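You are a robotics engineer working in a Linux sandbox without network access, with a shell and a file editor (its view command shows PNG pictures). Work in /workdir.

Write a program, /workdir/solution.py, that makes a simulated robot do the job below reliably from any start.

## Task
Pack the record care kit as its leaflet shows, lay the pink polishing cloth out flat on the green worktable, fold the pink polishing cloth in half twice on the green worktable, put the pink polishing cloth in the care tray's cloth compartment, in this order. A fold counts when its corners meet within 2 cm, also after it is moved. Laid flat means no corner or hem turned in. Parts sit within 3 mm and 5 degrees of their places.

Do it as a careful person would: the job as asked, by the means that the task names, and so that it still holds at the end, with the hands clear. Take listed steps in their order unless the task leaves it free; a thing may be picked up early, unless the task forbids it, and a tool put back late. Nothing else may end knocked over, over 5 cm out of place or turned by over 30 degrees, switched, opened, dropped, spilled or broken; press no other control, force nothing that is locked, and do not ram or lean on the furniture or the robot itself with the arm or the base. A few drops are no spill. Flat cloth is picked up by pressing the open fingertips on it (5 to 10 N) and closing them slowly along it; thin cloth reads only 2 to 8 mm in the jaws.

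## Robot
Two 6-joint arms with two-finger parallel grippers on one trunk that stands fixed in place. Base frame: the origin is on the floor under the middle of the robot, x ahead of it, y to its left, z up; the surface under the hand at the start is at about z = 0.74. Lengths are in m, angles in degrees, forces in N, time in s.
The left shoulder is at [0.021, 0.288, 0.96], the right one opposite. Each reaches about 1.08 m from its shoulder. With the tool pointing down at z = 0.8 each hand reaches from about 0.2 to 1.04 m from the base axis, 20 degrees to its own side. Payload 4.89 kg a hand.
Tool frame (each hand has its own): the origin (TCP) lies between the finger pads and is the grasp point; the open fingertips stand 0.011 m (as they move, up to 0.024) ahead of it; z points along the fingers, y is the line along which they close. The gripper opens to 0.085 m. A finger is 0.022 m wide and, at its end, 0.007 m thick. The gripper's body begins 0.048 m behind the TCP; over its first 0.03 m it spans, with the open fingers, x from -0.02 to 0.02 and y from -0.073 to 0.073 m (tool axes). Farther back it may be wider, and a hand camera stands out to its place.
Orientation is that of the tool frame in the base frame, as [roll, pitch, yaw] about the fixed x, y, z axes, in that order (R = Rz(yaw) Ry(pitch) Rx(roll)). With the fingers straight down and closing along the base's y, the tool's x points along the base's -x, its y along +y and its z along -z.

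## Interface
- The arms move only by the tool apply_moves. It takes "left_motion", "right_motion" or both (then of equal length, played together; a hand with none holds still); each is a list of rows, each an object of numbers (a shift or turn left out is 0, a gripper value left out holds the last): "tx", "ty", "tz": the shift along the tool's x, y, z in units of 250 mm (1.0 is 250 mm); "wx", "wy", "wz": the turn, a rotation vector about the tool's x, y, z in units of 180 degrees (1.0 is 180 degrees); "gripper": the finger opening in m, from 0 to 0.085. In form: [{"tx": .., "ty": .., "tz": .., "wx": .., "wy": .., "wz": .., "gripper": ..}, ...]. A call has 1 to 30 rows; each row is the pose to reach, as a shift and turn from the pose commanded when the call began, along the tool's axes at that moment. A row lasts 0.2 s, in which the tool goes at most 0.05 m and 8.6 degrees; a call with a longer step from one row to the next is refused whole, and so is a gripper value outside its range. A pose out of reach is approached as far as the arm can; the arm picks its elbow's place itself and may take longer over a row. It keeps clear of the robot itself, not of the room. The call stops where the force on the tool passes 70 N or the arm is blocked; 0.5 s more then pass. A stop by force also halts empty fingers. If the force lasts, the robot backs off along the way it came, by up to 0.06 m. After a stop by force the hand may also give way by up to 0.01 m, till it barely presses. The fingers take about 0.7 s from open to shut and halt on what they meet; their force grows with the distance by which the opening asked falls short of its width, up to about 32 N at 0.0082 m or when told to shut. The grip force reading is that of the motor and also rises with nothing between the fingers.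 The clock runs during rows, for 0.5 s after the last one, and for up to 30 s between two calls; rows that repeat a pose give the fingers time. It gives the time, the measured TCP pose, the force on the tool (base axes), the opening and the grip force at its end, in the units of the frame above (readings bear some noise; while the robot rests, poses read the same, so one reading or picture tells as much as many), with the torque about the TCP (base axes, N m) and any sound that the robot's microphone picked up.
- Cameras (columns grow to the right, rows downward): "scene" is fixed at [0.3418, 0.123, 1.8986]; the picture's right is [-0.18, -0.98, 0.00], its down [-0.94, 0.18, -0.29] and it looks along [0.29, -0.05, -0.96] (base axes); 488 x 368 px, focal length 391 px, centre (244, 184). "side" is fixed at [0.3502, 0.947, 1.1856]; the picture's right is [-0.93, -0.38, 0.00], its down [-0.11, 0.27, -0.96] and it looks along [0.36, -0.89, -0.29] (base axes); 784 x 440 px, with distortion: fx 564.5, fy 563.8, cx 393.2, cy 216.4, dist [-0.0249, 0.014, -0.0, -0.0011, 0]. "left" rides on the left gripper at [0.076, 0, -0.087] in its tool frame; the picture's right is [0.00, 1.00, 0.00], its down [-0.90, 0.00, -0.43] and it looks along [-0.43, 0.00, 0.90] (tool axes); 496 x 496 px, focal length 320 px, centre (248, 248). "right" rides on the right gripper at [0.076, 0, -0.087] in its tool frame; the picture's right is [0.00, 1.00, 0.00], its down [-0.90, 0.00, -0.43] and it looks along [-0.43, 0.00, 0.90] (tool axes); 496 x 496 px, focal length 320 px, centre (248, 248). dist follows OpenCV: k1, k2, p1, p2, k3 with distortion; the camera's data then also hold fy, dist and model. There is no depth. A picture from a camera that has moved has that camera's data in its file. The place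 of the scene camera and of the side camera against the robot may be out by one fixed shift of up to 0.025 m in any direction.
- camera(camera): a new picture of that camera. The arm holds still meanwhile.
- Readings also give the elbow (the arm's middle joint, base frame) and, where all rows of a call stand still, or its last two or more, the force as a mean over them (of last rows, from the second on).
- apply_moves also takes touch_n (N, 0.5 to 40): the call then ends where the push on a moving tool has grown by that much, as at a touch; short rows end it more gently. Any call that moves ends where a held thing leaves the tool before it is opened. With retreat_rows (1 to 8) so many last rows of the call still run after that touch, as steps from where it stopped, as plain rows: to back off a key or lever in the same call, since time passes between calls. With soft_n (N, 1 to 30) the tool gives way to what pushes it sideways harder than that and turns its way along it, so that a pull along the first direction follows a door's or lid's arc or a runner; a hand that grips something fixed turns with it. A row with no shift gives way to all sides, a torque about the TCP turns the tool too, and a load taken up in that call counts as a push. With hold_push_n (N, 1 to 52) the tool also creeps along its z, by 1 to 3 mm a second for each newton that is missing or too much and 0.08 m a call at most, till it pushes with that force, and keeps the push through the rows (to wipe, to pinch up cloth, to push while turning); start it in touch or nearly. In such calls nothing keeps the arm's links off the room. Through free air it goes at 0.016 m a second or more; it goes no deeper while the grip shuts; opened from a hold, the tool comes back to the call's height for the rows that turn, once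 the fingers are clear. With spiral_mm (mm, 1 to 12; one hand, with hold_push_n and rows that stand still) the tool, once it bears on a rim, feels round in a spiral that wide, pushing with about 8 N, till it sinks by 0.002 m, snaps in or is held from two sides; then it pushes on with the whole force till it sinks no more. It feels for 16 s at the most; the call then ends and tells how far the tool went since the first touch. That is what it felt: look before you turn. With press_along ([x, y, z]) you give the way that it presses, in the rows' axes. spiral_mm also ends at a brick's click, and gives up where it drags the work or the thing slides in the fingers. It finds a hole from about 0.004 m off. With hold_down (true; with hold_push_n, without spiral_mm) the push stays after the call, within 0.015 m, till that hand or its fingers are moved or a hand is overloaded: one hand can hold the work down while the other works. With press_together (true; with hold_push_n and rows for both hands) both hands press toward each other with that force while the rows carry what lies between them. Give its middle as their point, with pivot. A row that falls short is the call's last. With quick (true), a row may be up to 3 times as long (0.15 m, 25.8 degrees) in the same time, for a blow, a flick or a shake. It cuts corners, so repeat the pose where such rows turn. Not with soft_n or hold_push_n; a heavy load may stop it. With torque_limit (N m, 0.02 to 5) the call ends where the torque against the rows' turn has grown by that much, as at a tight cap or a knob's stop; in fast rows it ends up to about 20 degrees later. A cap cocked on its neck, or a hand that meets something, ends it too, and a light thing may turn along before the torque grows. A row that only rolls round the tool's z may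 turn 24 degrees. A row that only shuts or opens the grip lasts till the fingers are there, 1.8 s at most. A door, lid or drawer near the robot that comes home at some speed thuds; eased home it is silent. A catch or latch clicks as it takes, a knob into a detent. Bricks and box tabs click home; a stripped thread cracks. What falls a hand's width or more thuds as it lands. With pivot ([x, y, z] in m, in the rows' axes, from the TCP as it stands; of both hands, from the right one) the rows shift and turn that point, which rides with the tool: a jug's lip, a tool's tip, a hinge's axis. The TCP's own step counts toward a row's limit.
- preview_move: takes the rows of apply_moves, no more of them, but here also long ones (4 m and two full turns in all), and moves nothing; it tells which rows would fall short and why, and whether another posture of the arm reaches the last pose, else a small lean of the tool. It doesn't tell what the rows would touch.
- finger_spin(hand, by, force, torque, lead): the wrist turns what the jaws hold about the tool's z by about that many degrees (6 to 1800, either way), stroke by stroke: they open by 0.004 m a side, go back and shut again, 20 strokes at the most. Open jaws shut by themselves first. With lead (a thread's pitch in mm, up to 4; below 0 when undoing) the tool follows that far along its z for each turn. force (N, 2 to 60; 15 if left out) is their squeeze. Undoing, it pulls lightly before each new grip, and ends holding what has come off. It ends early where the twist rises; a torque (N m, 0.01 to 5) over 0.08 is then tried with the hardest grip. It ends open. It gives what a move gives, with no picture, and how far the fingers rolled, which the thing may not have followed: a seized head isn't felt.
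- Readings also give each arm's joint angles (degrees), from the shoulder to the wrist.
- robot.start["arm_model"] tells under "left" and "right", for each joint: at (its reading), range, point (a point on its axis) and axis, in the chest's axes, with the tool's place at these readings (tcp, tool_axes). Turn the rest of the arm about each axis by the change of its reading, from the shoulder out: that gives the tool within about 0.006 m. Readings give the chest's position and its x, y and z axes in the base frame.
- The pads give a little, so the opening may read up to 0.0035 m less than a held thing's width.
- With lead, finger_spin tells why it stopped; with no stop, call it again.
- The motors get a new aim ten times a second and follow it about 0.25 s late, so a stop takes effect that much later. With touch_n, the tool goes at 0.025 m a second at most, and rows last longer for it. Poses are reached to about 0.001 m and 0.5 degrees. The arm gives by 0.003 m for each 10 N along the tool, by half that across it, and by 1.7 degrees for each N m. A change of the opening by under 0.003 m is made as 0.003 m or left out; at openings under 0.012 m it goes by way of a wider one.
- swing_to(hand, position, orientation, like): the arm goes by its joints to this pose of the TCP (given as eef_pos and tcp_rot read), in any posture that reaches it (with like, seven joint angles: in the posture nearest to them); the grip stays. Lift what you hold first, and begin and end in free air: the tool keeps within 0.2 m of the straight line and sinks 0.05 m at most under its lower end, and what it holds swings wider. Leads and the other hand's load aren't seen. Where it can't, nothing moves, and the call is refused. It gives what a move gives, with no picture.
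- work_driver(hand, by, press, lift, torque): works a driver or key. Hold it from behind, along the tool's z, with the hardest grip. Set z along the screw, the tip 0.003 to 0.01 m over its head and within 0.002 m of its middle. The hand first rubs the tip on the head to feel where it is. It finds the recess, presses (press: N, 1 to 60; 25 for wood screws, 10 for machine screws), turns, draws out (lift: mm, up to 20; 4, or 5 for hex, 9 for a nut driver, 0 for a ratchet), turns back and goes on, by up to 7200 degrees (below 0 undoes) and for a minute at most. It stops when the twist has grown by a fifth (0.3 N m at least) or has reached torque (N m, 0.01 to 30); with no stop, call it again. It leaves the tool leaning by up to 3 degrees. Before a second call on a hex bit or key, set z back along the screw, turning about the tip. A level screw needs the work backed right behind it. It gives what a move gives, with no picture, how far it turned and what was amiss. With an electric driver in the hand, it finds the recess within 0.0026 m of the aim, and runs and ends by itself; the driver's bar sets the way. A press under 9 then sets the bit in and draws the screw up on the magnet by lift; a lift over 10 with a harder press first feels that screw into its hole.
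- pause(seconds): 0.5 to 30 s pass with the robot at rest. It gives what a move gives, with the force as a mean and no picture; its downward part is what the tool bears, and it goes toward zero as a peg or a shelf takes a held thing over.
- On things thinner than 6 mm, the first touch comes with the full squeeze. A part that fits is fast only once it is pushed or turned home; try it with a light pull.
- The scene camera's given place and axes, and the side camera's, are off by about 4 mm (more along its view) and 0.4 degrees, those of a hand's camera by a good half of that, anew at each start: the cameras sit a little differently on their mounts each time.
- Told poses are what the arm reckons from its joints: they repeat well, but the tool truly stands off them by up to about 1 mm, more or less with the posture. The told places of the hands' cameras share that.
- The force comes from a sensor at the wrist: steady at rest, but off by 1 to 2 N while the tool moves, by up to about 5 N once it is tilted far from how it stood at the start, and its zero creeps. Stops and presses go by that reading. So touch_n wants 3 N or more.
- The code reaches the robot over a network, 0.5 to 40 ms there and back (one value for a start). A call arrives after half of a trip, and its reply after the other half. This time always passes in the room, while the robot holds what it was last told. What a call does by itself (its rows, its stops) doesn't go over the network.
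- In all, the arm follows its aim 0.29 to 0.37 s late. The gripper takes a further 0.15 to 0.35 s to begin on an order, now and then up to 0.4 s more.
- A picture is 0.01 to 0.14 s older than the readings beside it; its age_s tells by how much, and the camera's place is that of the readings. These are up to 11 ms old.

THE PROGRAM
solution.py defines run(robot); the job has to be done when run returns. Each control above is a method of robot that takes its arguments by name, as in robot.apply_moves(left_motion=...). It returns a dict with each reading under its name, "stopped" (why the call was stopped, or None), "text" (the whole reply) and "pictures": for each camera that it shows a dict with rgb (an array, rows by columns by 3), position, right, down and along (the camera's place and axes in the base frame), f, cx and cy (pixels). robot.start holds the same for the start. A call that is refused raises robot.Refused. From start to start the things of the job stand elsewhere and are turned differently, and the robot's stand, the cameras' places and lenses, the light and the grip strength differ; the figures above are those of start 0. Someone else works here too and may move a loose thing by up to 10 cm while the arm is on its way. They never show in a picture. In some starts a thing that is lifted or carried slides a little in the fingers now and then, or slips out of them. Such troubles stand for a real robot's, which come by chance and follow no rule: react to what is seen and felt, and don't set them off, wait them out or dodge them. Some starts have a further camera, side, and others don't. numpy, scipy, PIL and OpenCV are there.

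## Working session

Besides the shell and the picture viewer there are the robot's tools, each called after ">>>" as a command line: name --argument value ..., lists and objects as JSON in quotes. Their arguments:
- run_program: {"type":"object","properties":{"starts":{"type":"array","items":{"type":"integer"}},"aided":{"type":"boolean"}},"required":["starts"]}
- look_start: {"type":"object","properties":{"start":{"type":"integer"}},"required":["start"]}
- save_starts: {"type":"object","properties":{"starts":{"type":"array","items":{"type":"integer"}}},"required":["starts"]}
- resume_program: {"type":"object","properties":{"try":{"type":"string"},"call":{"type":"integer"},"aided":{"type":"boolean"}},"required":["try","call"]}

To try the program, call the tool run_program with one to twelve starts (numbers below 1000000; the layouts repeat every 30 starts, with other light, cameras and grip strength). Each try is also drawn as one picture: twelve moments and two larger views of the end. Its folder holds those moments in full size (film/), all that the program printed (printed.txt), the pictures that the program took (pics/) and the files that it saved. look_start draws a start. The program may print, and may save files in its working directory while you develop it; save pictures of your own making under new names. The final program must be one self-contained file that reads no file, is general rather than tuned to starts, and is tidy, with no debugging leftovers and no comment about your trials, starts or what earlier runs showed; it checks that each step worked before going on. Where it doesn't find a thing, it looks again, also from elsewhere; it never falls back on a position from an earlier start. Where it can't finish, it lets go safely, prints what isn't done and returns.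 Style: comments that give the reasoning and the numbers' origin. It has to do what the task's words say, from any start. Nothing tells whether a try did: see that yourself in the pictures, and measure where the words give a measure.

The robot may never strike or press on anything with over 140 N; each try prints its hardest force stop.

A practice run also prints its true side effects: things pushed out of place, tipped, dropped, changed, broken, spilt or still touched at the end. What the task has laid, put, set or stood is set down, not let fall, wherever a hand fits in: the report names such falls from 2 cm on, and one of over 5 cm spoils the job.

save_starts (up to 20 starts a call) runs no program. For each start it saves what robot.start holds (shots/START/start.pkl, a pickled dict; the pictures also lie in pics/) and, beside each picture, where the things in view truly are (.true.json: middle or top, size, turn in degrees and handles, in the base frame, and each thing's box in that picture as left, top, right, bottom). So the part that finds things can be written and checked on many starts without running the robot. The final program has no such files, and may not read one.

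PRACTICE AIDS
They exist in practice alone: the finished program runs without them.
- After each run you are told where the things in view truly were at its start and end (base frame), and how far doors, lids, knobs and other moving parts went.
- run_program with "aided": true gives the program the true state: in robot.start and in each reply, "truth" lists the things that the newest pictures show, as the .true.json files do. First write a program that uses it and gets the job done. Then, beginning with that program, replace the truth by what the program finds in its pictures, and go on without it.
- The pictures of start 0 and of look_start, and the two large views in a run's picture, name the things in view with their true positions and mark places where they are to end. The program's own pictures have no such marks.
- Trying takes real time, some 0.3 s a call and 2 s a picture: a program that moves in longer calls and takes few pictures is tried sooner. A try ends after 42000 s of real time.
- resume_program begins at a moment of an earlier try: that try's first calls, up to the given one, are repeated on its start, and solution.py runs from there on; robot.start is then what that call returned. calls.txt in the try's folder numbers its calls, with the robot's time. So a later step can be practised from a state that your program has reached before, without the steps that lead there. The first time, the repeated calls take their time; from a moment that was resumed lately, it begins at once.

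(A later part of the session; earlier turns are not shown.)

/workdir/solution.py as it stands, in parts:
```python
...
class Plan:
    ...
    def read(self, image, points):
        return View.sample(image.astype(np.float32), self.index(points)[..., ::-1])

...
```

```bash
cd /workdir; cat src/60_outline.py src/62_hands.py
```

```text
# ------------------------------------------------------------------------------------------------
# Seeing the cloth
# ------------------------------------------------------------------------------------------------

CLOTH_SIDE = 0.255

# A pointed place of the outline: where its flanks meet, its bisector (pointing off the cloth), its angle,
# the chance that it is one of the cloth's four own corners, and how far round the outline it lies.
Corner = collections.namedtuple("Corner", "tip out angle chance run")


def left_of(vector):
    return np.stack([-vector[..., 1], vector[..., 0]], -1)


def pink_in(view):
    red, green, blue = np.moveaxis(view.smooth + 10, -1, 0)
    return (red > 1.3 * green) & (blue > 0.95 * green) & (red > 1.15 * blue) & (view.clear > 0)


class Outline:
    """The outline of the pink cloth in a view, as points 1 mm apart, anticlockwise on a level plane.

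    The cloth is plain, and neither hems nor layers show on it, so all is read from this outline.
    """

    def __init__(self, view, pixels, z):
        self.view, self.z = view, z
        points = view.on_plane(pixels, z)[:, :2]
        self.area = cv2.contourArea(points.astype(np.float32), oriented=True)
        order = slice(None, None, 1 if self.area > 0 else -1)
        points, self.area = points[order], abs(self.area)
        real = view.sample(cv2.erode(view.clear, np.ones((7, 7)), borderValue=0), pixels[order]) > 0.99
        points = ndimage.gaussian_filter1d(points, 1.0, axis=0, mode="wrap")
        run = np.concatenate([[0], np.cumsum(dist(points[1:], points[:-1]))])
        marks = np.arange(0, run[-1], 0.001)
        self.points = np.column_stack([np.interp(marks, run, values) for values in points.T])
        self.real = np.interp(marks, run, real) > 0.99      # false along the fingers and the picture's border
        self.middle = (self.points.min(0) + self.points.max(0)) / 2

    @classmethod
    def find(cls, view, z=TABLE_Z + 0.002):
        """The largest pink patch in the view, or None. The kit's red and purple parts are far smaller."""
        pink = ndimage.binary_opening(ndimage.binary_fill_holes(pink_in(view)), iterations=1)
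        borders, _ = cv2.findContours(pink.astype(np.uint8), cv2.RETR_EXTERNAL, cv2.CHAIN_APPROX_NONE)
        outlines = [cls(view, border[:, 0].astype(float), z) for border in borders if len(border) > 100]
        return max((outline for outline in outlines if outline.area > 0.003), key=lambda o: o.area, default=None)

    def flank(self, index, way):
        """The 30 mm that leave that point: their middle, their direction, and two signs of a fold there.

        A hem lies flat. A fold is round, so its rim has another sheen than the rest and shades the table.
        """
        points = self.points.take(index + way * np.arange(5, 30), 0, mode="wrap")
        middle = points.mean(0)
        direction = np.linalg.svd(points - middle, full_matrices=False)[2][0]
        direction *= np.sign(direction @ (points[-1] - points[0]))

        def colour(first, last):
            strip = points[3:, None] + way * left_of(direction) * np.arange(first, last + 1)[:, None] / 1000
            pixels = self.view.project(np.insert(strip, 2, self.z, axis=2))
            return np.log(self.view.sample(self.view.smooth, pixels) + 10).mean(1)

        sheen = abs(np.median((colour(3, 5) - colour(10, 16)) @ [1, -1, 0]))
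        return middle, direction, sheen, np.median((colour(-22, -14) - colour(-6, -3)).mean(1))

    def corners(self):
        """The pointed places of the outline."""
        back, ahead = (unit(np.roll(self.points, shift, 0) - self.points) for shift in (18, -18))
        bend = np.degrees(np.arctan2((left_of(-back) * ahead).sum(1), (-back * ahead).sum(1)))
        seen = ndimage.minimum_filter1d(self.real, 41, mode="wrap")
        found = []
        for index in np.flatnonzero((bend == ndimage.maximum_filter1d(bend, 31, mode="wrap")) & (bend > 35) & seen):
            (p, q), (a, b), sheens, shades = zip(self.flank(index, -1), self.flank(index, 1))
            angle, out = angle_between(a, b), -unit(a + b)
            near = self.points.take(index + np.arange(-10, 11), 0, mode="wrap")
            tip = near[(near @ out).argmax()]
            if 30 < angle < 150:
                crossing = p + a * ((q - p) @ left_of(b)) / (a @ left_of(b))
                tip = crossing if dist(crossing, tip) < 0.005 else tip
            # Where a fold ends in a hem the angle is 90 degrees or more, so the sharper, the likelier a corner.
            # The weights are a logistic fit to some 700 labelled points.
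            odds = np.exp(1.65 - 0.037 * max(angle, 60) - 0.79 * np.log(max(sheens) + 0.01) - 4.7 * max(max(shades), 0))
            found.append(Corner(tip, out, angle, odds / (1 + odds), index / 1000))
        return found

    def between(self, a, b):
        """The shorter way along the outline from one corner to another."""
        return abs(wrap(a.run - b.run, len(self.points) / 1000))

    def quad(self):
        """The four outermost points, anticlockwise, for a cloth that lies as a rectangle."""
        box = cv2.boxPoints(cv2.minAreaRect((1000 * self.points).astype(np.float32)))
        outward = toward(bearing(box[1] - box[0]) + 45 + 90 * np.arange(4)).T
        tips = self.points[(self.points @ outward.T).argmax(0)]
        return tips + 0.0015 * outward       # blur rounds off that much

    def tip(self, out):
        """That one of these four which points that way."""
        return self.quad()[(self.quad() @ out).argmax()]

    def axis(self, near):
        """The direction of that pair of its sides which runs nearest to the given one."""
        sides = np.roll(self.quad(), -1, 0) - self.quad()
        ways = unit([sides[0] - sides[2], sides[1] - sides[3], sides[2] - sides[0], sides[3] - sides[1]])
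        return ways[(ways @ near).argmax()]

    def edge(self, out):
        """The middle of the side that faces that way: its outermost point within a finger's width.

        A rolled corner or a ripple shortens the side at one end, so the middle is taken from the nearest
        chord behind it that has the cloth's full length.
        """
        outward, along = self.points @ out, self.points @ left_of(out)
        chords = {depth: along[abs(outward.max() - outward - depth) < 0.003] for depth in np.arange(0.02, 0.11, 0.01)}
        depth = min((depth for depth in chords if len(chords[depth])),
                    key=lambda depth: abs(np.ptp(chords[depth]) - CLOTH_SIDE) + 0.03 * depth)
        middle = (chords[depth].min() + chords[depth].max()) / 2
        return middle * left_of(out) + out * outward[abs(along - middle) < 0.011].max()

    def prong(self, near):
        """What sticks out farthest across a heap's length, on the side that is nearer to that point."""
        middle = self.points.mean(0)
        across = np.linalg.svd(self.points - middle, full_matrices=False)[2][1]
        across *= np.sign(across @ (near - middle))
        tip = self.points[(self.points @ across).argmax()]
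        return min(self.corners() + [None], key=lambda corner: dist(corner.tip, tip) if corner else 0.02) \
            or Corner(tip, across, 180, 0.0, 0.0)

    def spans(self):
        """Its extent along its two axes, the smaller first."""
        return np.sort([np.ptp(self.points @ self.axis(way)) for way in np.eye(2)])

    def sides(self):
        return dist(self.quad(), np.roll(self.quad(), -1, 0))


# ------------------------------------------------------------------------------------------------
# Handling cloth
# ------------------------------------------------------------------------------------------------

AHEAD, LEFT = np.eye(2)
SIDES = {"left": LEFT, "right": -LEFT}
ASIDE = {"left": tool([0.42, 0.62, 1.02]), "right": tool([0.45, -0.30, 1.02])}
LIGHT_PRESS = 7.0                   # the middle of what the job's notes give for a pinch
FIRM_PRESS = 17.0
CLOSING_STEP = 0.012
GIVE = 0.00038                      # per newton: the arm's 0.3 mm, and a little for pads and cloth
FULL_STRETCH = 0.98                 # beyond this the elbow is so straight that moves fall short

# A way to take the cloth: the tool's pose with its fingertips on the ground, and the opening it starts from.
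Pinch = collections.namedtuple("Pinch", "frame opening")


def level(vector, z=0.0):
    return np.array([*vector[:2], z])


def tip_of(frame):
    return apply(frame, [0, 0, fingertip(0.0)])


def with_tip(point, yaw=0.0, lean=(0.0, 0.0)):
    """Like tool(), but with the shut fingertips at the point."""
    frame = tool(np.zeros(3), yaw, lean)
    return shifted(frame, point - tip_of(frame))


def pinch_at(point, yaw, opening, lean, ground):
    rotation = tool(np.zeros(3), yaw, lean)[:3, :3]
    rise = abs(rotation[2, :2]) @ [0.011, opening / 2 + 0.007]
    return Pinch(pose(level(point, ground + rise) - rotation[:, 2] * fingertip(opening), rotation), opening)


def trailing(length, drag, low=0.006):
    """Marks for laying down a cloth that hangs that far, and dragging it on by that much.

    A cloth dragged over the ground sags so that it spans about 1 - height^2 of its length. On that
    parabola it stays taut: its lower edge trails instead of being tucked under, and it doesn't arch.
    """
    return [(low + (length - low) * height, (length + drag - 0.012) * (1 - height ** 2))
            for height in np.linspace(1, 0, 11)] + [(low, length + drag)]


class ClothHands:
    """Looks at the cloth, takes it, lays it and lets it go."""

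    def __init__(self, bench):
        self.bench, self.arms = bench, bench.arms
        self.plan = Plan((0.15, -0.30), (1.15, 0.80), 0.005)
        self.bare = None            # the cells of the plan where nothing but the cloth lies on the table
        self.far_x = None           # where the shelf begins
        self.spot = None            # the middle of the place where the cloth is laid out
        self.place = None           # where it was last seen or laid

    def rise(self):
        # An arm that is folded up close to the trunk only comes free forward.
        for ahead in (0.0, 0.06):
            low = {hand: at_height(shifted(frame, level(ahead * AHEAD)), SAFE_Z)
                   for hand, frame in self.arms.aim.items() if frame[2, 3] < SAFE_Z - 0.005}
            if low:
                self.arms.move(**low)

    def aside(self, hand):
        """Out of the other hand's way and view. If that one bars the way, it goes first."""
        for mover in (hand, OTHER[hand], hand):
            if dist(self.arms.aim[hand][:3, 3], ASIDE[hand][:3, 3]) > 0.05:
                self.arms.travel(**{mover: ASIDE[mover]})

    def view_of(self, point, height, stances=(("right", 0), ("right", -115), ("left", 0), ("left", 90))):
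        """A view from above by the first hand and yaw that reach; the right camera is the calibrated one."""
        for hand, yaw in stances:
            frame = overlook(point, height, yaw)
            if self.arms.stretch(hand, frame) < FULL_STRETCH:
                break
        self.rise()
        self.aside(OTHER[hand])
        self.arms.travel(grip={hand: WIDE_OPEN}, **{hand: frame})
        return self.bench.look(hand)

    def survey(self):
        """Map the bare table left of the tray, and choose a spot with room that both hands reach."""
        bare = np.zeros(self.plan.shape, bool)
        for point in ((0.55, 0.10), (0.70, 0.25), (0.66, 0.46)):
            view = self.view_of(point, 0.46, [("left", 90)])
            image, seen = self.plan.straighten(view, np.maximum(view.odds("table"), pink_in(view)), TABLE_Z)
            bare |= seen & (image > 0.5)
            cloth = Outline.find(view)
            self.place = cloth.middle if cloth else self.place
        self.bare = ndimage.binary_opening(ndimage.binary_fill_holes(ndimage.binary_closing(bare, iterations=2)),
                                           iterations=3)
        if not self.bare.any():
            raise GiveUp("no bare table was found for the cloth")
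        # The shelf overhangs the table's far edge by 50 mm.
        self.far_x = self.plan.points[self.bare][:, 0].max() - 0.06
        free = self.bare & (self.plan.points[..., 0] < self.far_x - 0.03)
        for part, frame in self.bench.places().items():
            # A hand's camera sticks out by 0.1 m, low enough to meet a bottle.
            free &= dist(self.plan.points, part.middle(frame)[:2]) > part.radius + 0.07 * (part.height > 0.05)
        room = ndimage.distance_transform_cdt(np.pad(free, 1))[1:-1, 1:-1] * self.plan.cell
        # 50 mm all round the flat cloth is enough. Of such places the one toward the right arm is taken.
        merit = 10 * np.minimum(room, CLOTH_SIDE / 2 + 0.05) - dist(self.plan.points, [0.58, 0.0])
        self.spot = self.plan.place(np.unravel_index(merit.argmax(), merit.shape))

    def see(self, heights=(0.40, 0.44, 0.48), z=TABLE_Z + 0.002):
        """The cloth's whole outline. If it isn't where it was, the table is searched."""
        aims = [self.spot + shift for shift in ([0, 0], [0.15, 0.2], [-0.1, 0.2], [0, -0.3], [0, -0.6])]
        for aim in aims if self.place is None else [self.place] + aims:
            for height in heights:
                aim = np.array([np.clip(aim[0], 0.42, min(self.far_x - 0.12, 0.86)), aim[1]])
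                cloth = Outline.find(self.view_of(aim, height), z)
                if cloth is None:
                    break
                aim = self.place = cloth.middle
                if cloth.real.all():
                    break
            if cloth is not None:
                return cloth
        raise GiveUp("the cloth was not found")

    def ground_at(self, point):
        """The height of what lies under the cloth there."""
        if outside(TRAY_SIZE, apply(inverse(self.bench.tray), level(point))) < 0:
            return POCKET_FLOOR
        return TABLE_Z if self.plan.read(self.bare, point) > 0.5 else BOARD_Z

    def is_clear(self, hand, frame, opening):
        """Whether the arm reaches this pose, and the hand there is clear of all but the table and the cloth."""
        points = apply(frame, hand_points(opening)) + 0.005 * UP
        low = points[points[:, 2] < BOARD_Z, :2]
        return (self.arms.stretch(hand, frame) < FULL_STRETCH and dist(frame[:2, 3], self.arms.axis[hand]) > 0.29
                and all(self.plan.read(self.bare, point) > 0.5 for point in low[::5])
                and points[:, 0].max() < self.far_x and self.bench.clearance(points) > 0.003)

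    def pinches(self, hand, yaw, ways, roll=(0.0, 0.0), ground=TABLE_Z):
        """A pinch for each (point, opening), leaning along the pads if reach or room ask for it; or None."""
        for lean in (0, 8, -8, 16, -16, 24, -24):
            pinches = [pinch_at(point, yaw, opening, roll + lean * toward(yaw), ground) for point, opening in ways]
            if all(self.is_clear(hand, *pinch) for pinch in pinches):
                return pinches
        return None

    def reaching(self, hand, point, yaw, lean=(0.0, 0.0)):
        """The pose with the fingertips at the point, leaning toward the arm's shoulder as far as its reach needs."""
        for angle in range(0, 42, 2):
            frame = with_tip(point, yaw, lean + angle * unit(self.arms.axis[hand] - point[:2]))
            if self.arms.stretch(hand, frame) < FULL_STRETCH - 0.01:
                break
        return frame

    def yaws_for(self, hand, point, yaw, goal, turn):
        """Those of the jaws' two like yaws from which the wrist can go on to the goal, turning that much."""
        slack, slack_later = self.arms.slack_yaw(hand, point), self.arms.slack_yaw(hand, goal)
        options = slack + wrap(yaw + np.array([0, 180]) - slack)
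        return [option for option in options
                if max(abs(option - slack), abs(option + turn - slack_later)) < WRIST_RANGE - 10]

    def tip(self, hand):
        return tip_of(self.arms.aim[hand])

    def yaw(self, hand):
        return self.arms.split(hand, self.arms.aim[hand])[1]

    def lean(self, hand):
        return -left_of(np.degrees(self.arms.split(hand, self.arms.aim[hand])[0][:2]))

    def holds(self, *hands):
        """Empty jaws shut to 0.4 mm or less; cloth keeps them 0.7 mm apart or more."""
        return all(0.0006 < self.arms.gap(hand) < 0.016 for hand in hands)

    def approach(self, **pinches):
        """Bring the hands over these pinches; a hand that has none makes way."""
        self.rise()
        if len(pinches) == 1:
            self.aside(OTHER[next(iter(pinches))])
        else:
            # A hand that is over the cloth makes way first, so that the two come in from their own sides.
            self.arms.travel(**{hand: shifted(pinches[hand].frame, level(0.08 * SIDES[hand], 0.16)) for hand in HANDS})
        return self.arms.travel(grip={hand: pinch.opening for hand, pinch in pinches.items()},
                                **{hand: shifted(pinch.frame, 0.10 * UP) for hand, pinch in pinches.items()})

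    def set_down(self, **pinches):
        """Lower the open fingertips till they all but touch."""
        def above(hand, height):
            return shifted(pinches[hand].frame, height * UP)

        return (self.arms.move(grip={hand: pinch.opening for hand, pinch in pinches.items()}, settle=2,
                               **{hand: above(hand, 0.03) for hand in pinches})
                and self.arms.play({hand: [above(hand, height) for height in (0.015, 0.006, 0.003, 0.003)]
                                    for hand in pinches}))

    def lift(self, hands, height):
        return self.arms.move(settle=1, **{hand: shifted(self.arms.pose(hand), height * UP) for hand in hands})

    def press(self, hands, force):
        """Bear down steadily, by aiming as much lower as the arm gives. hold_push_n hunts at such forces."""
        for _ in range(3):
            missing = {hand: force - self.arms.force(hand)[2] for hand in hands}
            if max(map(abs, missing.values())) > 2.0:
                self.arms.play({hand: [shifted(self.arms.aim[hand], -GIVE * missing[hand] * UP)] * 3
                                for hand in hands}, sprung=True)

    def close(self, hands, firmly=False, drift=(0.0, 0.0)):
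        """Press with the open fingertips, and close them in steps.

        Pressed firmly, a lower layer is gathered as much as the upper one. With a drift, the hand follows
        the closing that way, so that the finger on that side stays where it is.
        """
        # Cloth that slides from under a finger ends the call, so it is taken up again where it stopped.
        for _ in range(3):
            if firmly:
                self.press(hands, FIRM_PRESS)
            count = max(5, round(max(map(self.arms.gap, hands)) / CLOSING_STEP * (2 if any(drift) else 1)))
            tracks, steps = {}, {}
            for hand in hands:
                gaps = np.linspace(self.arms.gap(hand), 0, count + 1)
                steps[hand] = [None] * 3 + list(gaps[1:] * (gaps[1:] > 0.012))
                tracks[hand] = [self.arms.aim[hand]] * (3 + count)
                if firmly or any(drift):
                    # The fingers begin a row later than the arm, and their tips advance as they close.
                    steps[hand] += [None] * 3
                    tracks[hand] = [shifted(self.arms.aim[hand], level((gaps[0] - gap) / 2 * np.array(drift),
                                                                       firmly * 0.6 * (fingertip(gap) - fingertip(gaps[0]))))
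                                    for gap in np.pad(np.maximum(gaps, 0.006), (3, 2), "edge")]
            self.arms.play(tracks, steps, **{"sprung": True} if firmly else {"hold_push_n": LIGHT_PRESS})
            if not self.arms.reply["stopped"]:
                break
        # Friction on the table may stall the fingers; they finish as the hand comes off it.
        self.lift(hands, 0.010)

    def take(self, manner=None, **choices):
        """Each hand tries its list of pinches till it has cloth; tell whether all then have."""
        if not all(choices.values()) or not self.approach(**{hand: pinches[0] for hand, pinches in choices.items()}):
            return False
        for pinches in zip(*choices.values()):
            empty = {hand: pinch for hand, pinch in zip(choices, pinches) if not self.holds(hand)}
            if self.set_down(**empty):
                self.close(empty, **manner or {})
            if self.holds(*choices):
                return True
        return False

    def drape(self, hands, way, marks, lean=0.0, ground=TABLE_Z, **pace):
        """Lower what hangs from the hands while they move that way, so that it lies out behind them.

        The marks give the fingertips' height over the ground and the way they have gone by then.
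        A hand that is lower than the other stays that much lower.
        """
        tracks, top = {}, max(self.tip(hand)[2] for hand in hands)
        for hand in hands:
            start, yaw = self.tip(hand) + (ground - top) * UP, self.yaw(hand)
            splay = left_of(way) * (self.lean(hand) @ left_of(way))
            tracks[hand] = [self.reaching(hand, start + level(way * run, height), yaw, splay + lean * way)
                            for height, run in marks]
        return self.arms.move(**{"step": 0.035, **pace}, **tracks) and self.holds(*hands)

    def unpinch(self, hands, opening):
        """Open the fingers while they press, which draws the pinched pleat flat again."""
        openings = [None] * 3 + list(np.linspace(0.016, opening, 4))
        self.arms.play({hand: [backed_off(self.arms.aim[hand], fingertip(gap or 0.0) - fingertip(0.0)) for gap in openings]
                        for hand in hands}, {hand: openings for hand in hands}, hold_push_n=4.0)

    def let_go(self, *hands):
        """Open close over the ground, and draw the fingers out along their length."""
        for _ in range(4):
            heights = {hand: self.tip(hand)[2] - self.ground_at(self.tip(hand)[:2]) for hand in hands if self.holds(hand)}
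            high = {hand: shifted(self.arms.aim[hand], (0.015 - height) * UP) for hand, height in heights.items() if height > 0.028}
            if high:
                self.arms.move(step=0.025, **high)
        self.arms.set_grip(**{hand: max(self.arms.gap(hand), 0.022) for hand in hands})
        self.arms.move(step=0.025, **{hand: backed_off(self.arms.aim[hand], 0.05) for hand in hands})
```

```bash
cd /workdir; cat src/64_flatten.py; cat dev/build.sh dev/c0.py dev/c6.py dev/shim.py dev/trace.py
```

```text
# ------------------------------------------------------------------------------------------------
# Laying the cloth flat
# ------------------------------------------------------------------------------------------------

# A corner pinch's distance behind the tip, and its opening. Astride the corner, the fingers stand on the
# table and buckle up all that lies between them. On top of it, they gather the upper layer alone.
ASTRIDE, ON_TOP = (0.013, 0.060), (0.028, 0.046)
HANG_Z = TABLE_Z + 0.34             # from here the cloth hangs free, whichever points are held
HEM_APART = CLOTH_SIDE - 0.022       # the fingertips' distance with a hem just straight between them
# The hands' heights and ways as they lay the spread cloth down, one pair a row. They start briskly, so that the
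# lower corners swing back before they land and aren't run over; they end slowly, so that the cloth isn't thrown.
SWEEP = ((0.225, 0.085), (0.175, 0.165), (0.125, 0.215), (0.100, 0.242), (0.075, 0.266), (0.050, 0.287),
         (0.025, 0.304), (0.006, 0.317), (0.006, 0.330))
FLATTEN_ROUNDS = 36

# For each hand its pinches and its final yaw, and the way in which the hands move as they lay the cloth down.
Spread = collections.namedtuple("Spread", "pinches yaws way")


def lies_flat(cloth, share=0.955):
    """Whether the outline has that share of the cloth's area, its sides' length and four square corners.

    Ripples take up to 5 % off the area, a hem turned in by a finger's width 8 %. A corner turned in
    leaves two blunt ones, and hems that are rolled toward a corner make it pointed.
    """
    square = [corner.tip for corner in cloth.corners() if 60 < corner.angle < 110]
    return (cloth.area > share * CLOTH_SIDE ** 2 and cloth.sides().min() > (share - 0.005) * CLOTH_SIDE
            and all(any(dist(tip, point) < 0.008 for tip in square) for point in cloth.quad()))


class Flattener(ClothHands):
    """Opens the cloth by hanging it from two corners and dragging it down onto the table."""

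    def __init__(self, bench):
        super().__init__(bench)
        self.tried = []             # places where the hands have just been; other corners go before these
        self.untouched = True       # whether the cloth still lies as it was found
        self.stuck = False          # whether the last spreading opened the cloth no further

    @property
    def landing(self):
        """Where a corner is drawn to: the spot's corner nearest to the right arm."""
        return self.spot - [0.10, 0.09]

    def worth(self, corner):
        return corner.chance * 0.4 ** sum(dist(corner.tip, point) < 0.04 for point in self.tried)

    def facing(self, corner):
        return unit(self.landing - corner.tip) @ corner.out

    def pairs(self, cloth, corners):
        """Pairs of corners with their worth as the two ends of a hem, best first."""
        rated = []
        for a, b in itertools.combinations(corners, 2):
            apart = dist(a.tip, b.tip) / CLOTH_SIDE
            # A hem in sight is no longer than the cloth's side; hung by a diagonal, the cloth stays doubled.
            fit = 0.04 if apart > 1.06 else apart ** 1.5 * (1.0 if cloth.between(a, b) < 1.07 * CLOTH_SIDE else 0.15)
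            if apart > 0.35:
                rated.append((self.worth(a) * self.worth(b) * fit, a, b))
        return sorted(rated, key=lambda entry: -entry[0])

    def pinches_for(self, hand, corner, yaw):
        ways = (ON_TOP, ASTRIDE) if self.stuck and corner.angle > 75 else (ASTRIDE, ON_TOP)
        fingers = [corner.tip - 0.016 * corner.out + side * left_of(corner.out) for side in (-0.035, 0.035)]
        return self.pinches(hand, yaw, [(corner.tip - depth * corner.out, opening) for depth, opening in ways],
                            ground=max(map(self.ground_at, fingers)))

    def hanging(self, way, apart, yaws, z):
        """Both hands' poses over the end of the spot from which the cloth is laid that way."""
        middle = self.spot + 0.015 * AHEAD - way * (CLOTH_SIDE / 2 + 0.055)
        return {hand: self.reaching(hand, level(middle + SIDES[hand] * apart / 2, z), yaws[hand]) for hand in HANDS}

    def plan_spread(self, cloth, **corners):
        """How to spread the cloth by these two corners, or None if the arms can't take them."""
        across = corners["left"].tip - corners["right"].tip
        apart, heading = np.linalg.norm(across), bearing(across)
        # The wrists meet unless the right hand is well beside the left arm, or far behind the left hand.
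        beside = heading - bearing(corners["left"].tip - self.arms.axis["left"])
        if heading > 120 or apart < np.interp(beside, (25, 40, 65), (0.235, 0.20, 0.14), left=1):
            return None
        # The cloth stays on the side of the hem where it lies now, so that its corners aren't turned over.
        way = AHEAD * np.sign((cloth.points.mean(0) - corners["right"].tip) @ left_of(across))
        pinches, yaws = {}, {}
        for hand, side in SIDES.items():
            corner = corners[hand]
            turn = 90 - heading + wrap(bearing(way + side) - bearing(corner.out) - 90 + heading)
            for yaw in self.yaws_for(hand, corner.tip, bearing(-corner.out), self.spot + CLOTH_SIDE / 2 * side, turn):
                camera_between = toward(yaw) @ unit(across) * side[1] > 0.3
                if not pinches.get(hand) and (apart > 0.21 or not camera_between):
                    pinches[hand], yaws[hand] = self.pinches_for(hand, corner, yaw), yaw + turn
            if not pinches.get(hand) or self.ground_at(corner.tip) > TABLE_Z:
                return None
        return Spread(pinches, yaws, way)

    def spread(self, pinches, yaws, way):
        """Lift two corners, draw them apart till the cloth is taut, and lay it down; tell whether that went well."""
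        def apart():
            return dist(*map(self.tip, HANDS))

        taut_z, laid = TABLE_Z + CLOTH_SIDE + 0.03, False
        if not self.take(**pinches):
            self.tried += [pinches[hand][0].frame[:2, 3] for hand in HANDS if not self.holds(hand)]
        elif self.lift(HANDS, 0.12) and self.arms.move(**self.hanging(way, apart() - 0.01, yaws, HANG_Z)):
            taut = not self.arms.move(step=0.005, options={"touch_n": 3}, **self.hanging(way, HEM_APART, yaws, HANG_Z))
            laid = (self.holds(*HANDS) and self.arms.move(**self.hanging(way, apart() - 0.005 * taut, yaws, taut_z))
                    and self.drape(HANDS, way, SWEEP, step=0.13, turn=20.0, settle=1, options={"quick": True}))
        if laid:
            self.unpinch(HANDS, 0.050)
            self.place, self.tried = self.spot, [self.tip(hand)[:2] for hand in HANDS]
        # If one hand has lost its corner on the way, the other lays the cloth out alone.
        holding = [hand for hand in HANDS if self.holds(hand)]
        if len(holding) == 1 and self.tip(holding[0])[2] > TABLE_Z + 0.05:
            self.let_go(OTHER[holding[0]])
            self.arms.move(**{OTHER[holding[0]]: at_height(self.arms.aim[OTHER[holding[0]]], SAFE_Z + 0.1)})
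            self.aside(OTHER[holding[0]])
            self.draw(holding[0], self.yaw(holding[0]), hang=True)
        else:
            self.let_go(*HANDS)
        return laid

    def slack_way(self, cloth):
        """The direction, toward the spot, of that middle line which ripples have shortened more."""
        way = min(map(cloth.axis, (AHEAD, LEFT)), key=lambda out: (cloth.edge(out) - cloth.edge(-out)) @ out)
        return way if way @ (self.spot - cloth.middle) > 0 else -way

    def smooth(self, cloth, way, length=0.035):
        """Drag the cloth on under the open fingertips, by the middle of the hem that faces that way.

        A hem sags between the hands that hold its ends, and that leaves a ridge behind it.
        """
        out = cloth.axis(way)
        hem = cloth.edge(out) - 0.005 * out
        for hand in sorted(HANDS, key=lambda hand: abs(dist(hem, self.arms.axis[hand]) - 0.65)):
            ends = self.pinches(hand, wrap(bearing(out), 180), [(hem, WIDE_OPEN), (hem + length * out, WIDE_OPEN)])
            if ends and self.approach(**{hand: ends[0]}) and self.set_down(**{hand: ends[0]}):
                self.press([hand], LIGHT_PRESS)
                self.arms.move(step=0.007, options={"sprung": True},
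                               **{hand: shifted(self.arms.aim[hand], level(length * out))})
                self.lift([hand], 0.03)
                return

    def draw(self, hand, yaw, hang):
        """Bring the held corner to the landing with the rest trailing behind, low or after hanging it free."""
        start = self.spot + [0.12, 0.11 if hand == "left" else -0.02] if hang else self.tip(hand)[:2]
        way = unit(self.landing - start)
        path = [shifted(self.arms.aim[hand], 0.06 * UP), self.reaching(hand, level(start, HANG_Z), yaw)] if hang else []
        path += [self.reaching(hand, level(self.landing - back * way, TABLE_Z + z), yaw)
                 for back, z in ((0.03, 0.02), (0.0, 0.006))]
        if self.arms.move(step=0.035, **{hand: path}):
            self.place, self.tried = self.landing - 0.13 * way, [self.landing]
        else:
            self.tried.append(start)
        self.let_go(hand)

    def pull(self, corner):
        """Draw one corner to where the right hand has room for it; tell whether a hand could get at it.

        Dragged outward over the table, the cloth unrolls. A corner that faces elsewhere would be dragged
        over the heap, so then the cloth is hung up and laid down afresh.
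        """
        away = self.landing - corner.tip
        hang = np.linalg.norm(away) < 0.08 or self.facing(corner) < -0.45 or self.ground_at(corner.tip) > TABLE_Z
        turn = wrap(bearing(-AHEAD - LEFT if hang else away) - bearing(corner.out))
        for hand in HANDS:
            for yaw in self.yaws_for(hand, corner.tip, bearing(-corner.out), self.landing, turn):
                pinches = self.pinches_for(hand, corner, yaw)
                if not pinches:
                    continue
                if self.take(**{hand: pinches}):
                    self.draw(hand, yaw + turn, hang)
                else:
                    self.tried.append(corner.tip)
                    self.let_go(hand)
                return True
        return False

    def choose_spread(self, cloth, pulled):
        """The plan for the best pair of corners that the arms can take. After a pull any fair pair will do."""
        pairs = self.pairs(cloth, cloth.corners())
        plans = (self.plan_spread(cloth, left=left, right=right) for worth, a, b in pairs
                 if worth >= (0.15 if pulled else 0.4) * pairs[0][0] for left, right in ((a, b), (b, a)))
        return next(filter(None, plans), None)

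    def pull_best(self, cloth):
        """Pull the most promising corner that a hand can get at, or else the middle of a side.

        A cloth that was let fall lies in pleats along the heap's length; drawn across them, it opens most.
        """
        corners = sorted(cloth.corners(), key=lambda corner: -self.worth(corner) * (1.3 + self.facing(corner)))
        if self.untouched:
            corners, self.untouched = [cloth.prong(self.landing)] + corners, False
        blunt = [Corner(cloth.edge(out), out, 180, 0.0, 0.0) for out in (-AHEAD, LEFT, -LEFT, AHEAD)]
        if not any(map(self.pull, corners + blunt)):
            raise GiveUp("no hand gets at the cloth")

    def lay_flat(self):
        """Work at the cloth till it lies flat, and return its outline."""
        share, misses, last, laid_toward = 0.0, 0, None, None
        for round_number in range(FLATTEN_ROUNDS):
            cloth = self.see()
            # Much handling leaves creases that don't lie down again, so a little more is allowed for them.
            if lies_flat(cloth, np.interp(round_number, (5, 14), (0.955, 0.93))):
                return cloth
            before, share = share, cloth.area / CLOTH_SIDE ** 2
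            self.stuck = not self.stuck and share < 1.1 * before < 0.7
            # Hands and fingers need 25 mm of bare table round a corner, so an open cloth is kept off the board.
            crowding = self.spot[1] - CLOTH_SIDE / 2 - cloth.points[:, 1].min()
            if last == "spread" and share > 0.82 or last == "pull" and share > 0.88:
                self.smooth(cloth, laid_toward if last == "spread" else self.slack_way(cloth))
                last = "smooth"
                continue
            if last != "shift" and share > 0.6 and 0.012 < crowding < 0.07:
                self.smooth(cloth, LEFT, crowding + 0.015)
                last = "shift"
                continue
            # A heap hides its hems, so it is drawn out first; so is a cloth that twice wouldn't be spread.
            pulled = last in ("pull", "shift")
            plan = self.choose_spread(cloth, pulled) if misses < 2 and (pulled or share > 0.45) else None
            if plan is None:
                self.pull_best(cloth)
                misses, last = 0, "pull"
            elif self.spread(*plan):
                misses, last, laid_toward = 0, "spread", plan.way
            else:
                misses, last = misses + 1, "miss"
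        raise GiveUp("the cloth could not be laid flat")


#!/bin/bash
cd /workdir; cat $(ls src/*.py | grep -v 90_run) dev/shim.py dev/trace.py "$@" > solution.py
def truth(tag):
    t = TRUTH.get('pink polishing cloth')
    if not t: return np.zeros((4, 3))
    C = np.array(t['own_corners']); d = lambda i, j: '%.0f' % (1000 * dist(C[i], C[j]))
    log('CLOTH', tag, *['%.0f,%.0f,%.0f' % tuple((c - [0, 0, TABLE_Z]) * 1000) for c in C], 'open', t['lies_open'], 'top %.0f' % (1000 * (t['top_z'] - TABLE_Z)), 'd', d(0, 1), d(1, 2), d(2, 3), d(3, 0), 'x', d(0, 2), d(1, 3)); LAST[:] = C; return C
LAST = np.zeros((4, 3))
def who(tip):
    d = dist(LAST[:, :2], tip); return '*%d' % d.argmin() if d.min() < 0.015 else '-'
_see = ClothHands.see
def see(self, *a, **k):
    o = _see(self, *a, **k); C = truth('see'); q = o.quad()
    log('  OUT sides', (dist(q, np.roll(q, -1, 0)) * 1000).round(), 'span', (1000 * o.spans()).round(), 'area %.3f' % (o.area / CLOTH_SIDE ** 2), 'FLAT' * bool(lies_flat(o)), o.real.all(), *['%.0f,%.0f:%.2f%s' % (*c.tip * 1000, c.chance, who(c.tip)) for c in sorted(o.corners(), key=lambda c: -c.chance)[:5]])
    return o
ClothHands.see = see
_lg = ClothHands.let_go
def lg(self, *hands, **kw):
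    SPY[0].camera('scene'); truth('letgo'); _lg(self, *hands, **kw)
ClothHands.let_go = lg
_dr = ClothHands.drape
def dr(self, hands, *a, **kw):
    SPY[0].camera('side' if 'side' in SPY[0].start.get('pictures', {'side': 1}) else 'scene'); truth('hanging')
    log('  GRIP', *['%s:%s/%.0f' % (h[0], dist(LAST, self.tip(h)).argmin(), 1000 * dist(LAST, self.tip(h)).min()) for h in hands], '%.0f' % (1000 * dist(*map(self.tip, HANDS))), a[0])
    return _dr(self, hands, *a, **kw)
ClothHands.drape = dr
_pi = ClothHands.close
def pi(self, hands, **k):
    g = {h: self.arms.gap(h) for h in hands}; _pi(self, hands, **k)
    if SPY[0].tag.startswith(('fold_twice', 'stow')): SPY[0].camera(list(hands)[0]); truth('taken')
    log('  PINCH', *['%s %.0f,%.0f g%.0f lean%.0f -> %.1f;' % (h[0], *self.tip(h)[:2] * 1000, g[h] * 1000, np.hypot(*self.lean(h)), 1000 * self.arms.gap(h)) for h in hands])
ClothHands.close = pi
_su = ClothHands.survey
def su(self):
    _su(self); log('SPOT', self.spot, self.far_x, TRUTH.get('green worktable', {}).get('top'))
ClothHands.survey = su
trace(Flattener, 'smooth', 'spread', 'pull', 'draw', 'lay_flat', enter=True); trace(Folder, 'fold_once', 'fold_twice', 'stow', 'put_away', enter=True); trace(ClothHands, 'take', 'drape')

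def prepare(robot):
    """Stock, the two parts left of the board, survey."""
    r = Spy(robot); SPY.append(r); bench = Bench(r)
    bench.take_stock(); _pickle.dump((bench.mount, bench.tray), open('mount.pkl', 'wb'))
    if not _os.environ.get('NOPACK'):
        packer = Packer(bench)
        for part in [p for p in KIT if TN[p.name].startswith(('silver', 'blue'))]:
            for k in range(1, 5):
                if part not in bench.packed and (part not in bench.loose or part.middle(bench.loose[part])[1] > bench.tray[1, 3] + 0.12 or k > 1): packer.pack(part, k)
    f = Folder(bench); f.survey(); return r, f
def variant(n, salt=0):
    import zlib
    return zlib.crc32(repr((salt, SPY[0].start['pictures']['scene']['rgb'][::40, ::40].sum())).encode()) % n
def guarded(body):
    def run(robot):
        try: body(*prepare(robot)); log('DONE')
        except GiveUp as e: log('GIVEUP', e)
        except Exception:
            import traceback; log('CRASH', traceback.format_exc())
        SPY[0].camera('scene'); truth('end')
    return run
def cheat():
    """Corner chances and pairs from the truth."""
    def worth(self, c): return (1.0 if dist(LAST[:, :2], c.tip).min() < 0.009 else 0.3 if who(c.tip) != '-' else 0.05) * c.chance * 0.4 ** sum(dist(c.tip, p) < 0.04 for p in self.tried)
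    Flattener.worth = worth
    old = Flattener.pairs
    def pairs(self, cloth, corners):
        odd = lambda a, b: (dist(LAST[:, :2], a.tip).argmin() - dist(LAST[:, :2], b.tip).argmin()) % 2
        return sorted([(w * (1 if odd(a, b) else 0.05), a, b) for w, a, b in old(self, cloth, corners)], key=lambda e: -e[0])
    Flattener.pairs = pairs
LIMIT = [4800]
_see2 = ClothHands.see
def see2(self, *a, **k):
    if _time.time() - SPY[0].t0 > LIMIT[0] and SPY[0].tag.startswith('lay_flat'):
        _see2(self, *a, **k); raise GiveUp('dev time')
    return _see2(self, *a, **k)
ClothHands.see = see2
LIMIT[0] = 1400
cheat()
def side(): SPY[0].camera('side' if 'side' in SPY[0].start.get('pictures', {'side': 1}) else 'scene')
_ft = Folder.fold_twice
def ft(self, *a):
    _ft(self, *a); LIMIT[0] = 0
Folder.fold_twice = ft
def midway(self, hand):
    side(); truth('laid'); log('  GAPS', (1000 * (self.tip(hand) - TABLE_Z * UP)).round(), '%.1f' % (1000 * self.arms.gap(hand)))
Folder.midway = midway
_lf = lies_folded
def lies_folded(cloth, length):
    return _lf(cloth, length) or (length < 0.2 and cloth.spans().max() < 0.16)
def body(r, f):
    global EDGE_PINCHES, STOW_REACH, OVER_THE_RIM
    if variant(2, 1):
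        EDGE_PINCHES, STOW_REACH = ((0.006, 0.040), (0.012, 0.050)), 0.043
        OVER_THE_RIM = OVER_THE_RIM[:-1] + ((STOW_REACH, OVER_THE_RIM[-1][1]),)
    log('VAR', EDGE_PINCHES[0])
    f.survey = lambda: None
    f.finish()
run = guarded(body)

# ---- development shim (not part of the final program)
import time as _time, pickle as _pickle, os as _os
np.set_printoptions(precision=4, suppress=True, linewidth=220)
_log = open('log.txt', 'w', buffering=1)
def log(*a): print(*a, file=_log)
TRUTH = {}
class Spy:
    """Wraps the robot: logs calls, keeps the truth, saves pictures with their data."""
    def __init__(s, robot):
        s._r = robot; s.Refused = robot.Refused; s.n = 0; s.t0 = _time.time(); s.tag = ''
        s.start = dict(robot.start); s.note(robot.start); s.last = s.start; s.calls = 0
        if 'left_eef_pos' not in s.start:
            s.start.update(robot.pause(seconds=0.5))
        if 'arm_model' not in s.start:
            s.start['arm_model'] = {'left': {'point': [[0.06, 0.42, 0]]}, 'right': {'point': [[0.06, -0.42, 0]]}}
        s.meta = []
    def note(s, r):
        for t in r.get('truth', []) or []: TRUTH[t['name']] = t
    def camera(s, camera):
        r = s._r.camera(camera=camera); s.note(r); s.calls += 1
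        p = r['pictures'][camera]; s.n += 1
        _pickle.dump(dict(pic={k: (cv2.imencode('.png', v)[1] if k == 'rgb' else v) for k, v in p.items()}, camera=camera, truth=r.get('truth'), all=dict(TRUTH), tag=s.tag,
                          last={k: v for k, v in s.last.items() if k not in ('pictures', 'truth', 'text')}), open('v%03d.pkl' % s.n, 'wb'))
        log(' [%d] pic v%03d' % (s.calls, s.n), camera, s.tag)
        return r
    def preview_move(s, **kw):
        r = s._r.preview_move(**kw); s.calls += 1
        if any('fall short' in k for k in r): log(' [%d] preview' % s.calls, r['text'].replace('\n', ' | ')[:300])
        return r
    def __getattr__(s, name):
        f = getattr(s._r, name)
        def call(**kw):
            t0 = _time.time(); r = f(**kw); s.last = r; s.calls += 1
            hs = [h for h in HANDS if h + '_motion' in kw] or HANDS
            n = len(kw.get(hs[0] + '_motion', []))
            log(' [%d]' % s.calls, name[:5], n, {k: v for k, v in kw.items() if 'motion' not in k} or '', 'real %.0f/%.0f' % (_time.time() - t0, _time.time() - s.t0), 't', r.get('time'), r['stopped'] or '',
                *[(h[0], r[h + '_eef_pos'], r[h + '_tcp_rot'], r[h + '_ft_force'], r[h + '_finger_gap']) for h in hs],
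                *[l for l in r['text'].split('\n') if not l.startswith(('time', 'left', 'right', 'chest', 'truth'))])
            return r
        return call

def _short(x):
    if isinstance(x, Part): return x.name
    if isinstance(x, np.ndarray): return ('T%s/%.0f' % (x[:3, 3].round(4), angle_between(x[:3, 2], UP))) if x.shape == (4, 4) else str(x.round(3)) if x.size < 9 else 'arr'
    if isinstance(x, (tuple, list)): return '(' + ','.join(map(_short, x[:6])) + ')'
    if isinstance(x, dict): return '{' + ','.join(_short(k) for k in x) + '}'
    if isinstance(x, (float, np.floating)): return '%.4g' % x
    if isinstance(x, (bool, np.bool_, int, str, type(None), np.integer)): return str(x)
    return '.'
SPY = []
def trace(owner, *names, enter=False):
    for name in names:
        def wrap_(f, name=name):
            def g(*a, **k):
                args = ','.join(s for s in map(_short, a) if s != '.')
                if enter:
                    log('>', name, args)
                    if SPY: old, SPY[0].tag = SPY[0].tag, name + ':' + args[:24]
                r = f(*a, **k)
                if enter and SPY: SPY[0].tag = old
                log('<', name, args[:40] if enter else args[:120], '->', _short(r)); return r
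            return g
        if owner is None: globals()[name] = wrap_(globals()[name])
        else: setattr(owner, name, wrap_(getattr(owner, name)))
TN = dict(zip([p.name for p in KIT], ['green bubble level', 'walnut record brush', 'purple stylus gel pot', 'black stylus scale', 'silver record weight', 'red stylus box', 'yellow stylus brush', 'orange cleaner bottle', 'blue cleaner bottle', 'brass spindle adapter']))
def report_parts():
    t = TRUTH.get('record care tray')
    if not t: return
    T = pose([*t['centre'][:2], 0], spin(UP, t['yaw'])); bad = []
    for p in KIT:
        q = TRUTH.get(TN[p.name])
        if q and (dist(p.middle(T @ p.pocket), q['centre']) > 0.003 or q['tilt'] > 4): bad.append((p.name, q['centre'], q['tilt']))
    log('RESULT parts not seated:', bad)
```

```bash
cd /workdir; dev/build.sh dev/c0.py dev/c6.py; python -c "import ast;ast.parse(open('solution.py').read());print('ok')"; wc -l solution.py; cat dev/f2.sh dev/sl.py dev/gp.py
```

```text
ok
2478 solution.py
#!/bin/bash
# f2.sh PREFIX: the story of fold 2 and stow
for r in /workdir/runs/$1*; do awk -v r=${r##*/} '/^VAR/{v=$0} /^> fold_twice/&&!f{f=1; print r, v; print "   strip", substr(last,11)} /^CLOTH see/{last=$0} f&&/^CLOTH (taken|hanging|lifted|letgo|see|before|laid)/{print "   ", substr($0,7,130)} f&&/PINCH|GAPS|^> stow|^< put_away/{print "   ", $0} f&&/OUT/{print "   ", substr($0,1,66)} /GIVEUP|CRASH/{print r, $0} /^> lay_flat/&&f{exit}' $r/log.txt; done | sed 's/ open [0-9.]*//; s/ lean[0-9]*//g'
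"""sl.py PREFIX...: fold 2 by hanging: lengths (outer far, inner far, inner near, outer near) at each stage"""
import sys,glob,re,numpy as np
def C(l): return np.array([[float(x) for x in w.split(',')] for w in l.split()[2:6]])
for pre in sys.argv[1:]:
  for r in sorted(glob.glob(f'/workdir/runs/{pre}*')):
    L=open(r+'/log.txt').read().split('\n'); var=[l for l in L if l.startswith('VAR')]
    for i in [k for k,l in enumerate(L) if l.startswith('> fold_twice')]:
        S=C([l for l in L[:i] if l.startswith('CLOTH see')][-1]); B=L[i+1:]; 
        g=lambda t:next((l for l in B[:90] if l.startswith(t)),None)
        if not(g('CLOTH hanging') and g('  PINCH l') and g('CLOTH see')): continue
        m=re.findall(r'([lr]) (\d+),(-?\d+) g(\d+) lean\d+ -> ([\d.]+)',g('  PINCH l')); p=np.array(m[0][1:3],float)
        far=np.argsort(-S[:,0]); f=sorted(far[:2],key=lambda k:-S[k,2]); n=[k for k in far[2:]]
        of,inf=f; inn=[k for k in n if (k-inf)%2][0]; on=[k for k in n if k!=inn][0]; o=[of,inf,inn,on]
        u=S[of,:2]+S[inf,:2]-S[on,:2]-S[inn,:2]; u/=np.linalg.norm(u); v=np.array([-u[1],u[0]])
        ln=lambda X:abs((X[o,:2]-p)@u); F=C(g('CLOTH see')); H=C(g('CLOTH hanging')); T=C(g('CLOTH taken')) if g('CLOTH taken') else None
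        e=(F[o,:2]-F[of,:2])@u; w=(F[o,:2]-F[of,:2])@v; f0=lambda a:' '.join('%4.0f'%x for x in a)
        err=max(np.linalg.norm(F[a]-F[b]) for a in range(4) for b in range(4))
        print(r[-12:].replace('_start',' '),'g',m[0][3],m[0][4],'| strip',f0(ln(S)-128),'| gath',f0(ln(S)-ln(T)) if T is not None else '','| hz',f0(H[o,2]-H[of,2]),'hx',f0((H[o,:2]-H[of,:2])@u),'| end',f0(e[1:]),'lat',f0(w[1:]),'| err %.0f'%err, var[0][4:60] if var else '')
import sys,glob,re
for pre in sys.argv[1:]:
  for f in sorted(glob.glob(f'/workdir/runs/{pre}_start*/log.txt')):
    L=open(f).read().split('\n')
    for i,l in enumerate(L):
        if l.startswith('> fold_twice'):
            out=[]
            for m in L[i+1:i+22]:
                if 'PINCH' in m: break
                h=re.findall(r"\('([lr])', \[([^\]]*)\], \[[^\]]*\], \[([^\]]*)\], ([\d.]+)\)",m)
                if h: out.append((re.search(r'apply (\d+)',m).group(1),h))
            print(f.split('/')[-2],' | '.join(n+':'+' '.join('%s z%.1f f%.0f g%.1f'%(a,1000*float(p.split(',')[2])-740,float(F.split(',')[2]),1000*float(g)) for a,p,F,g in h) for n,h in out[-4:]))
```

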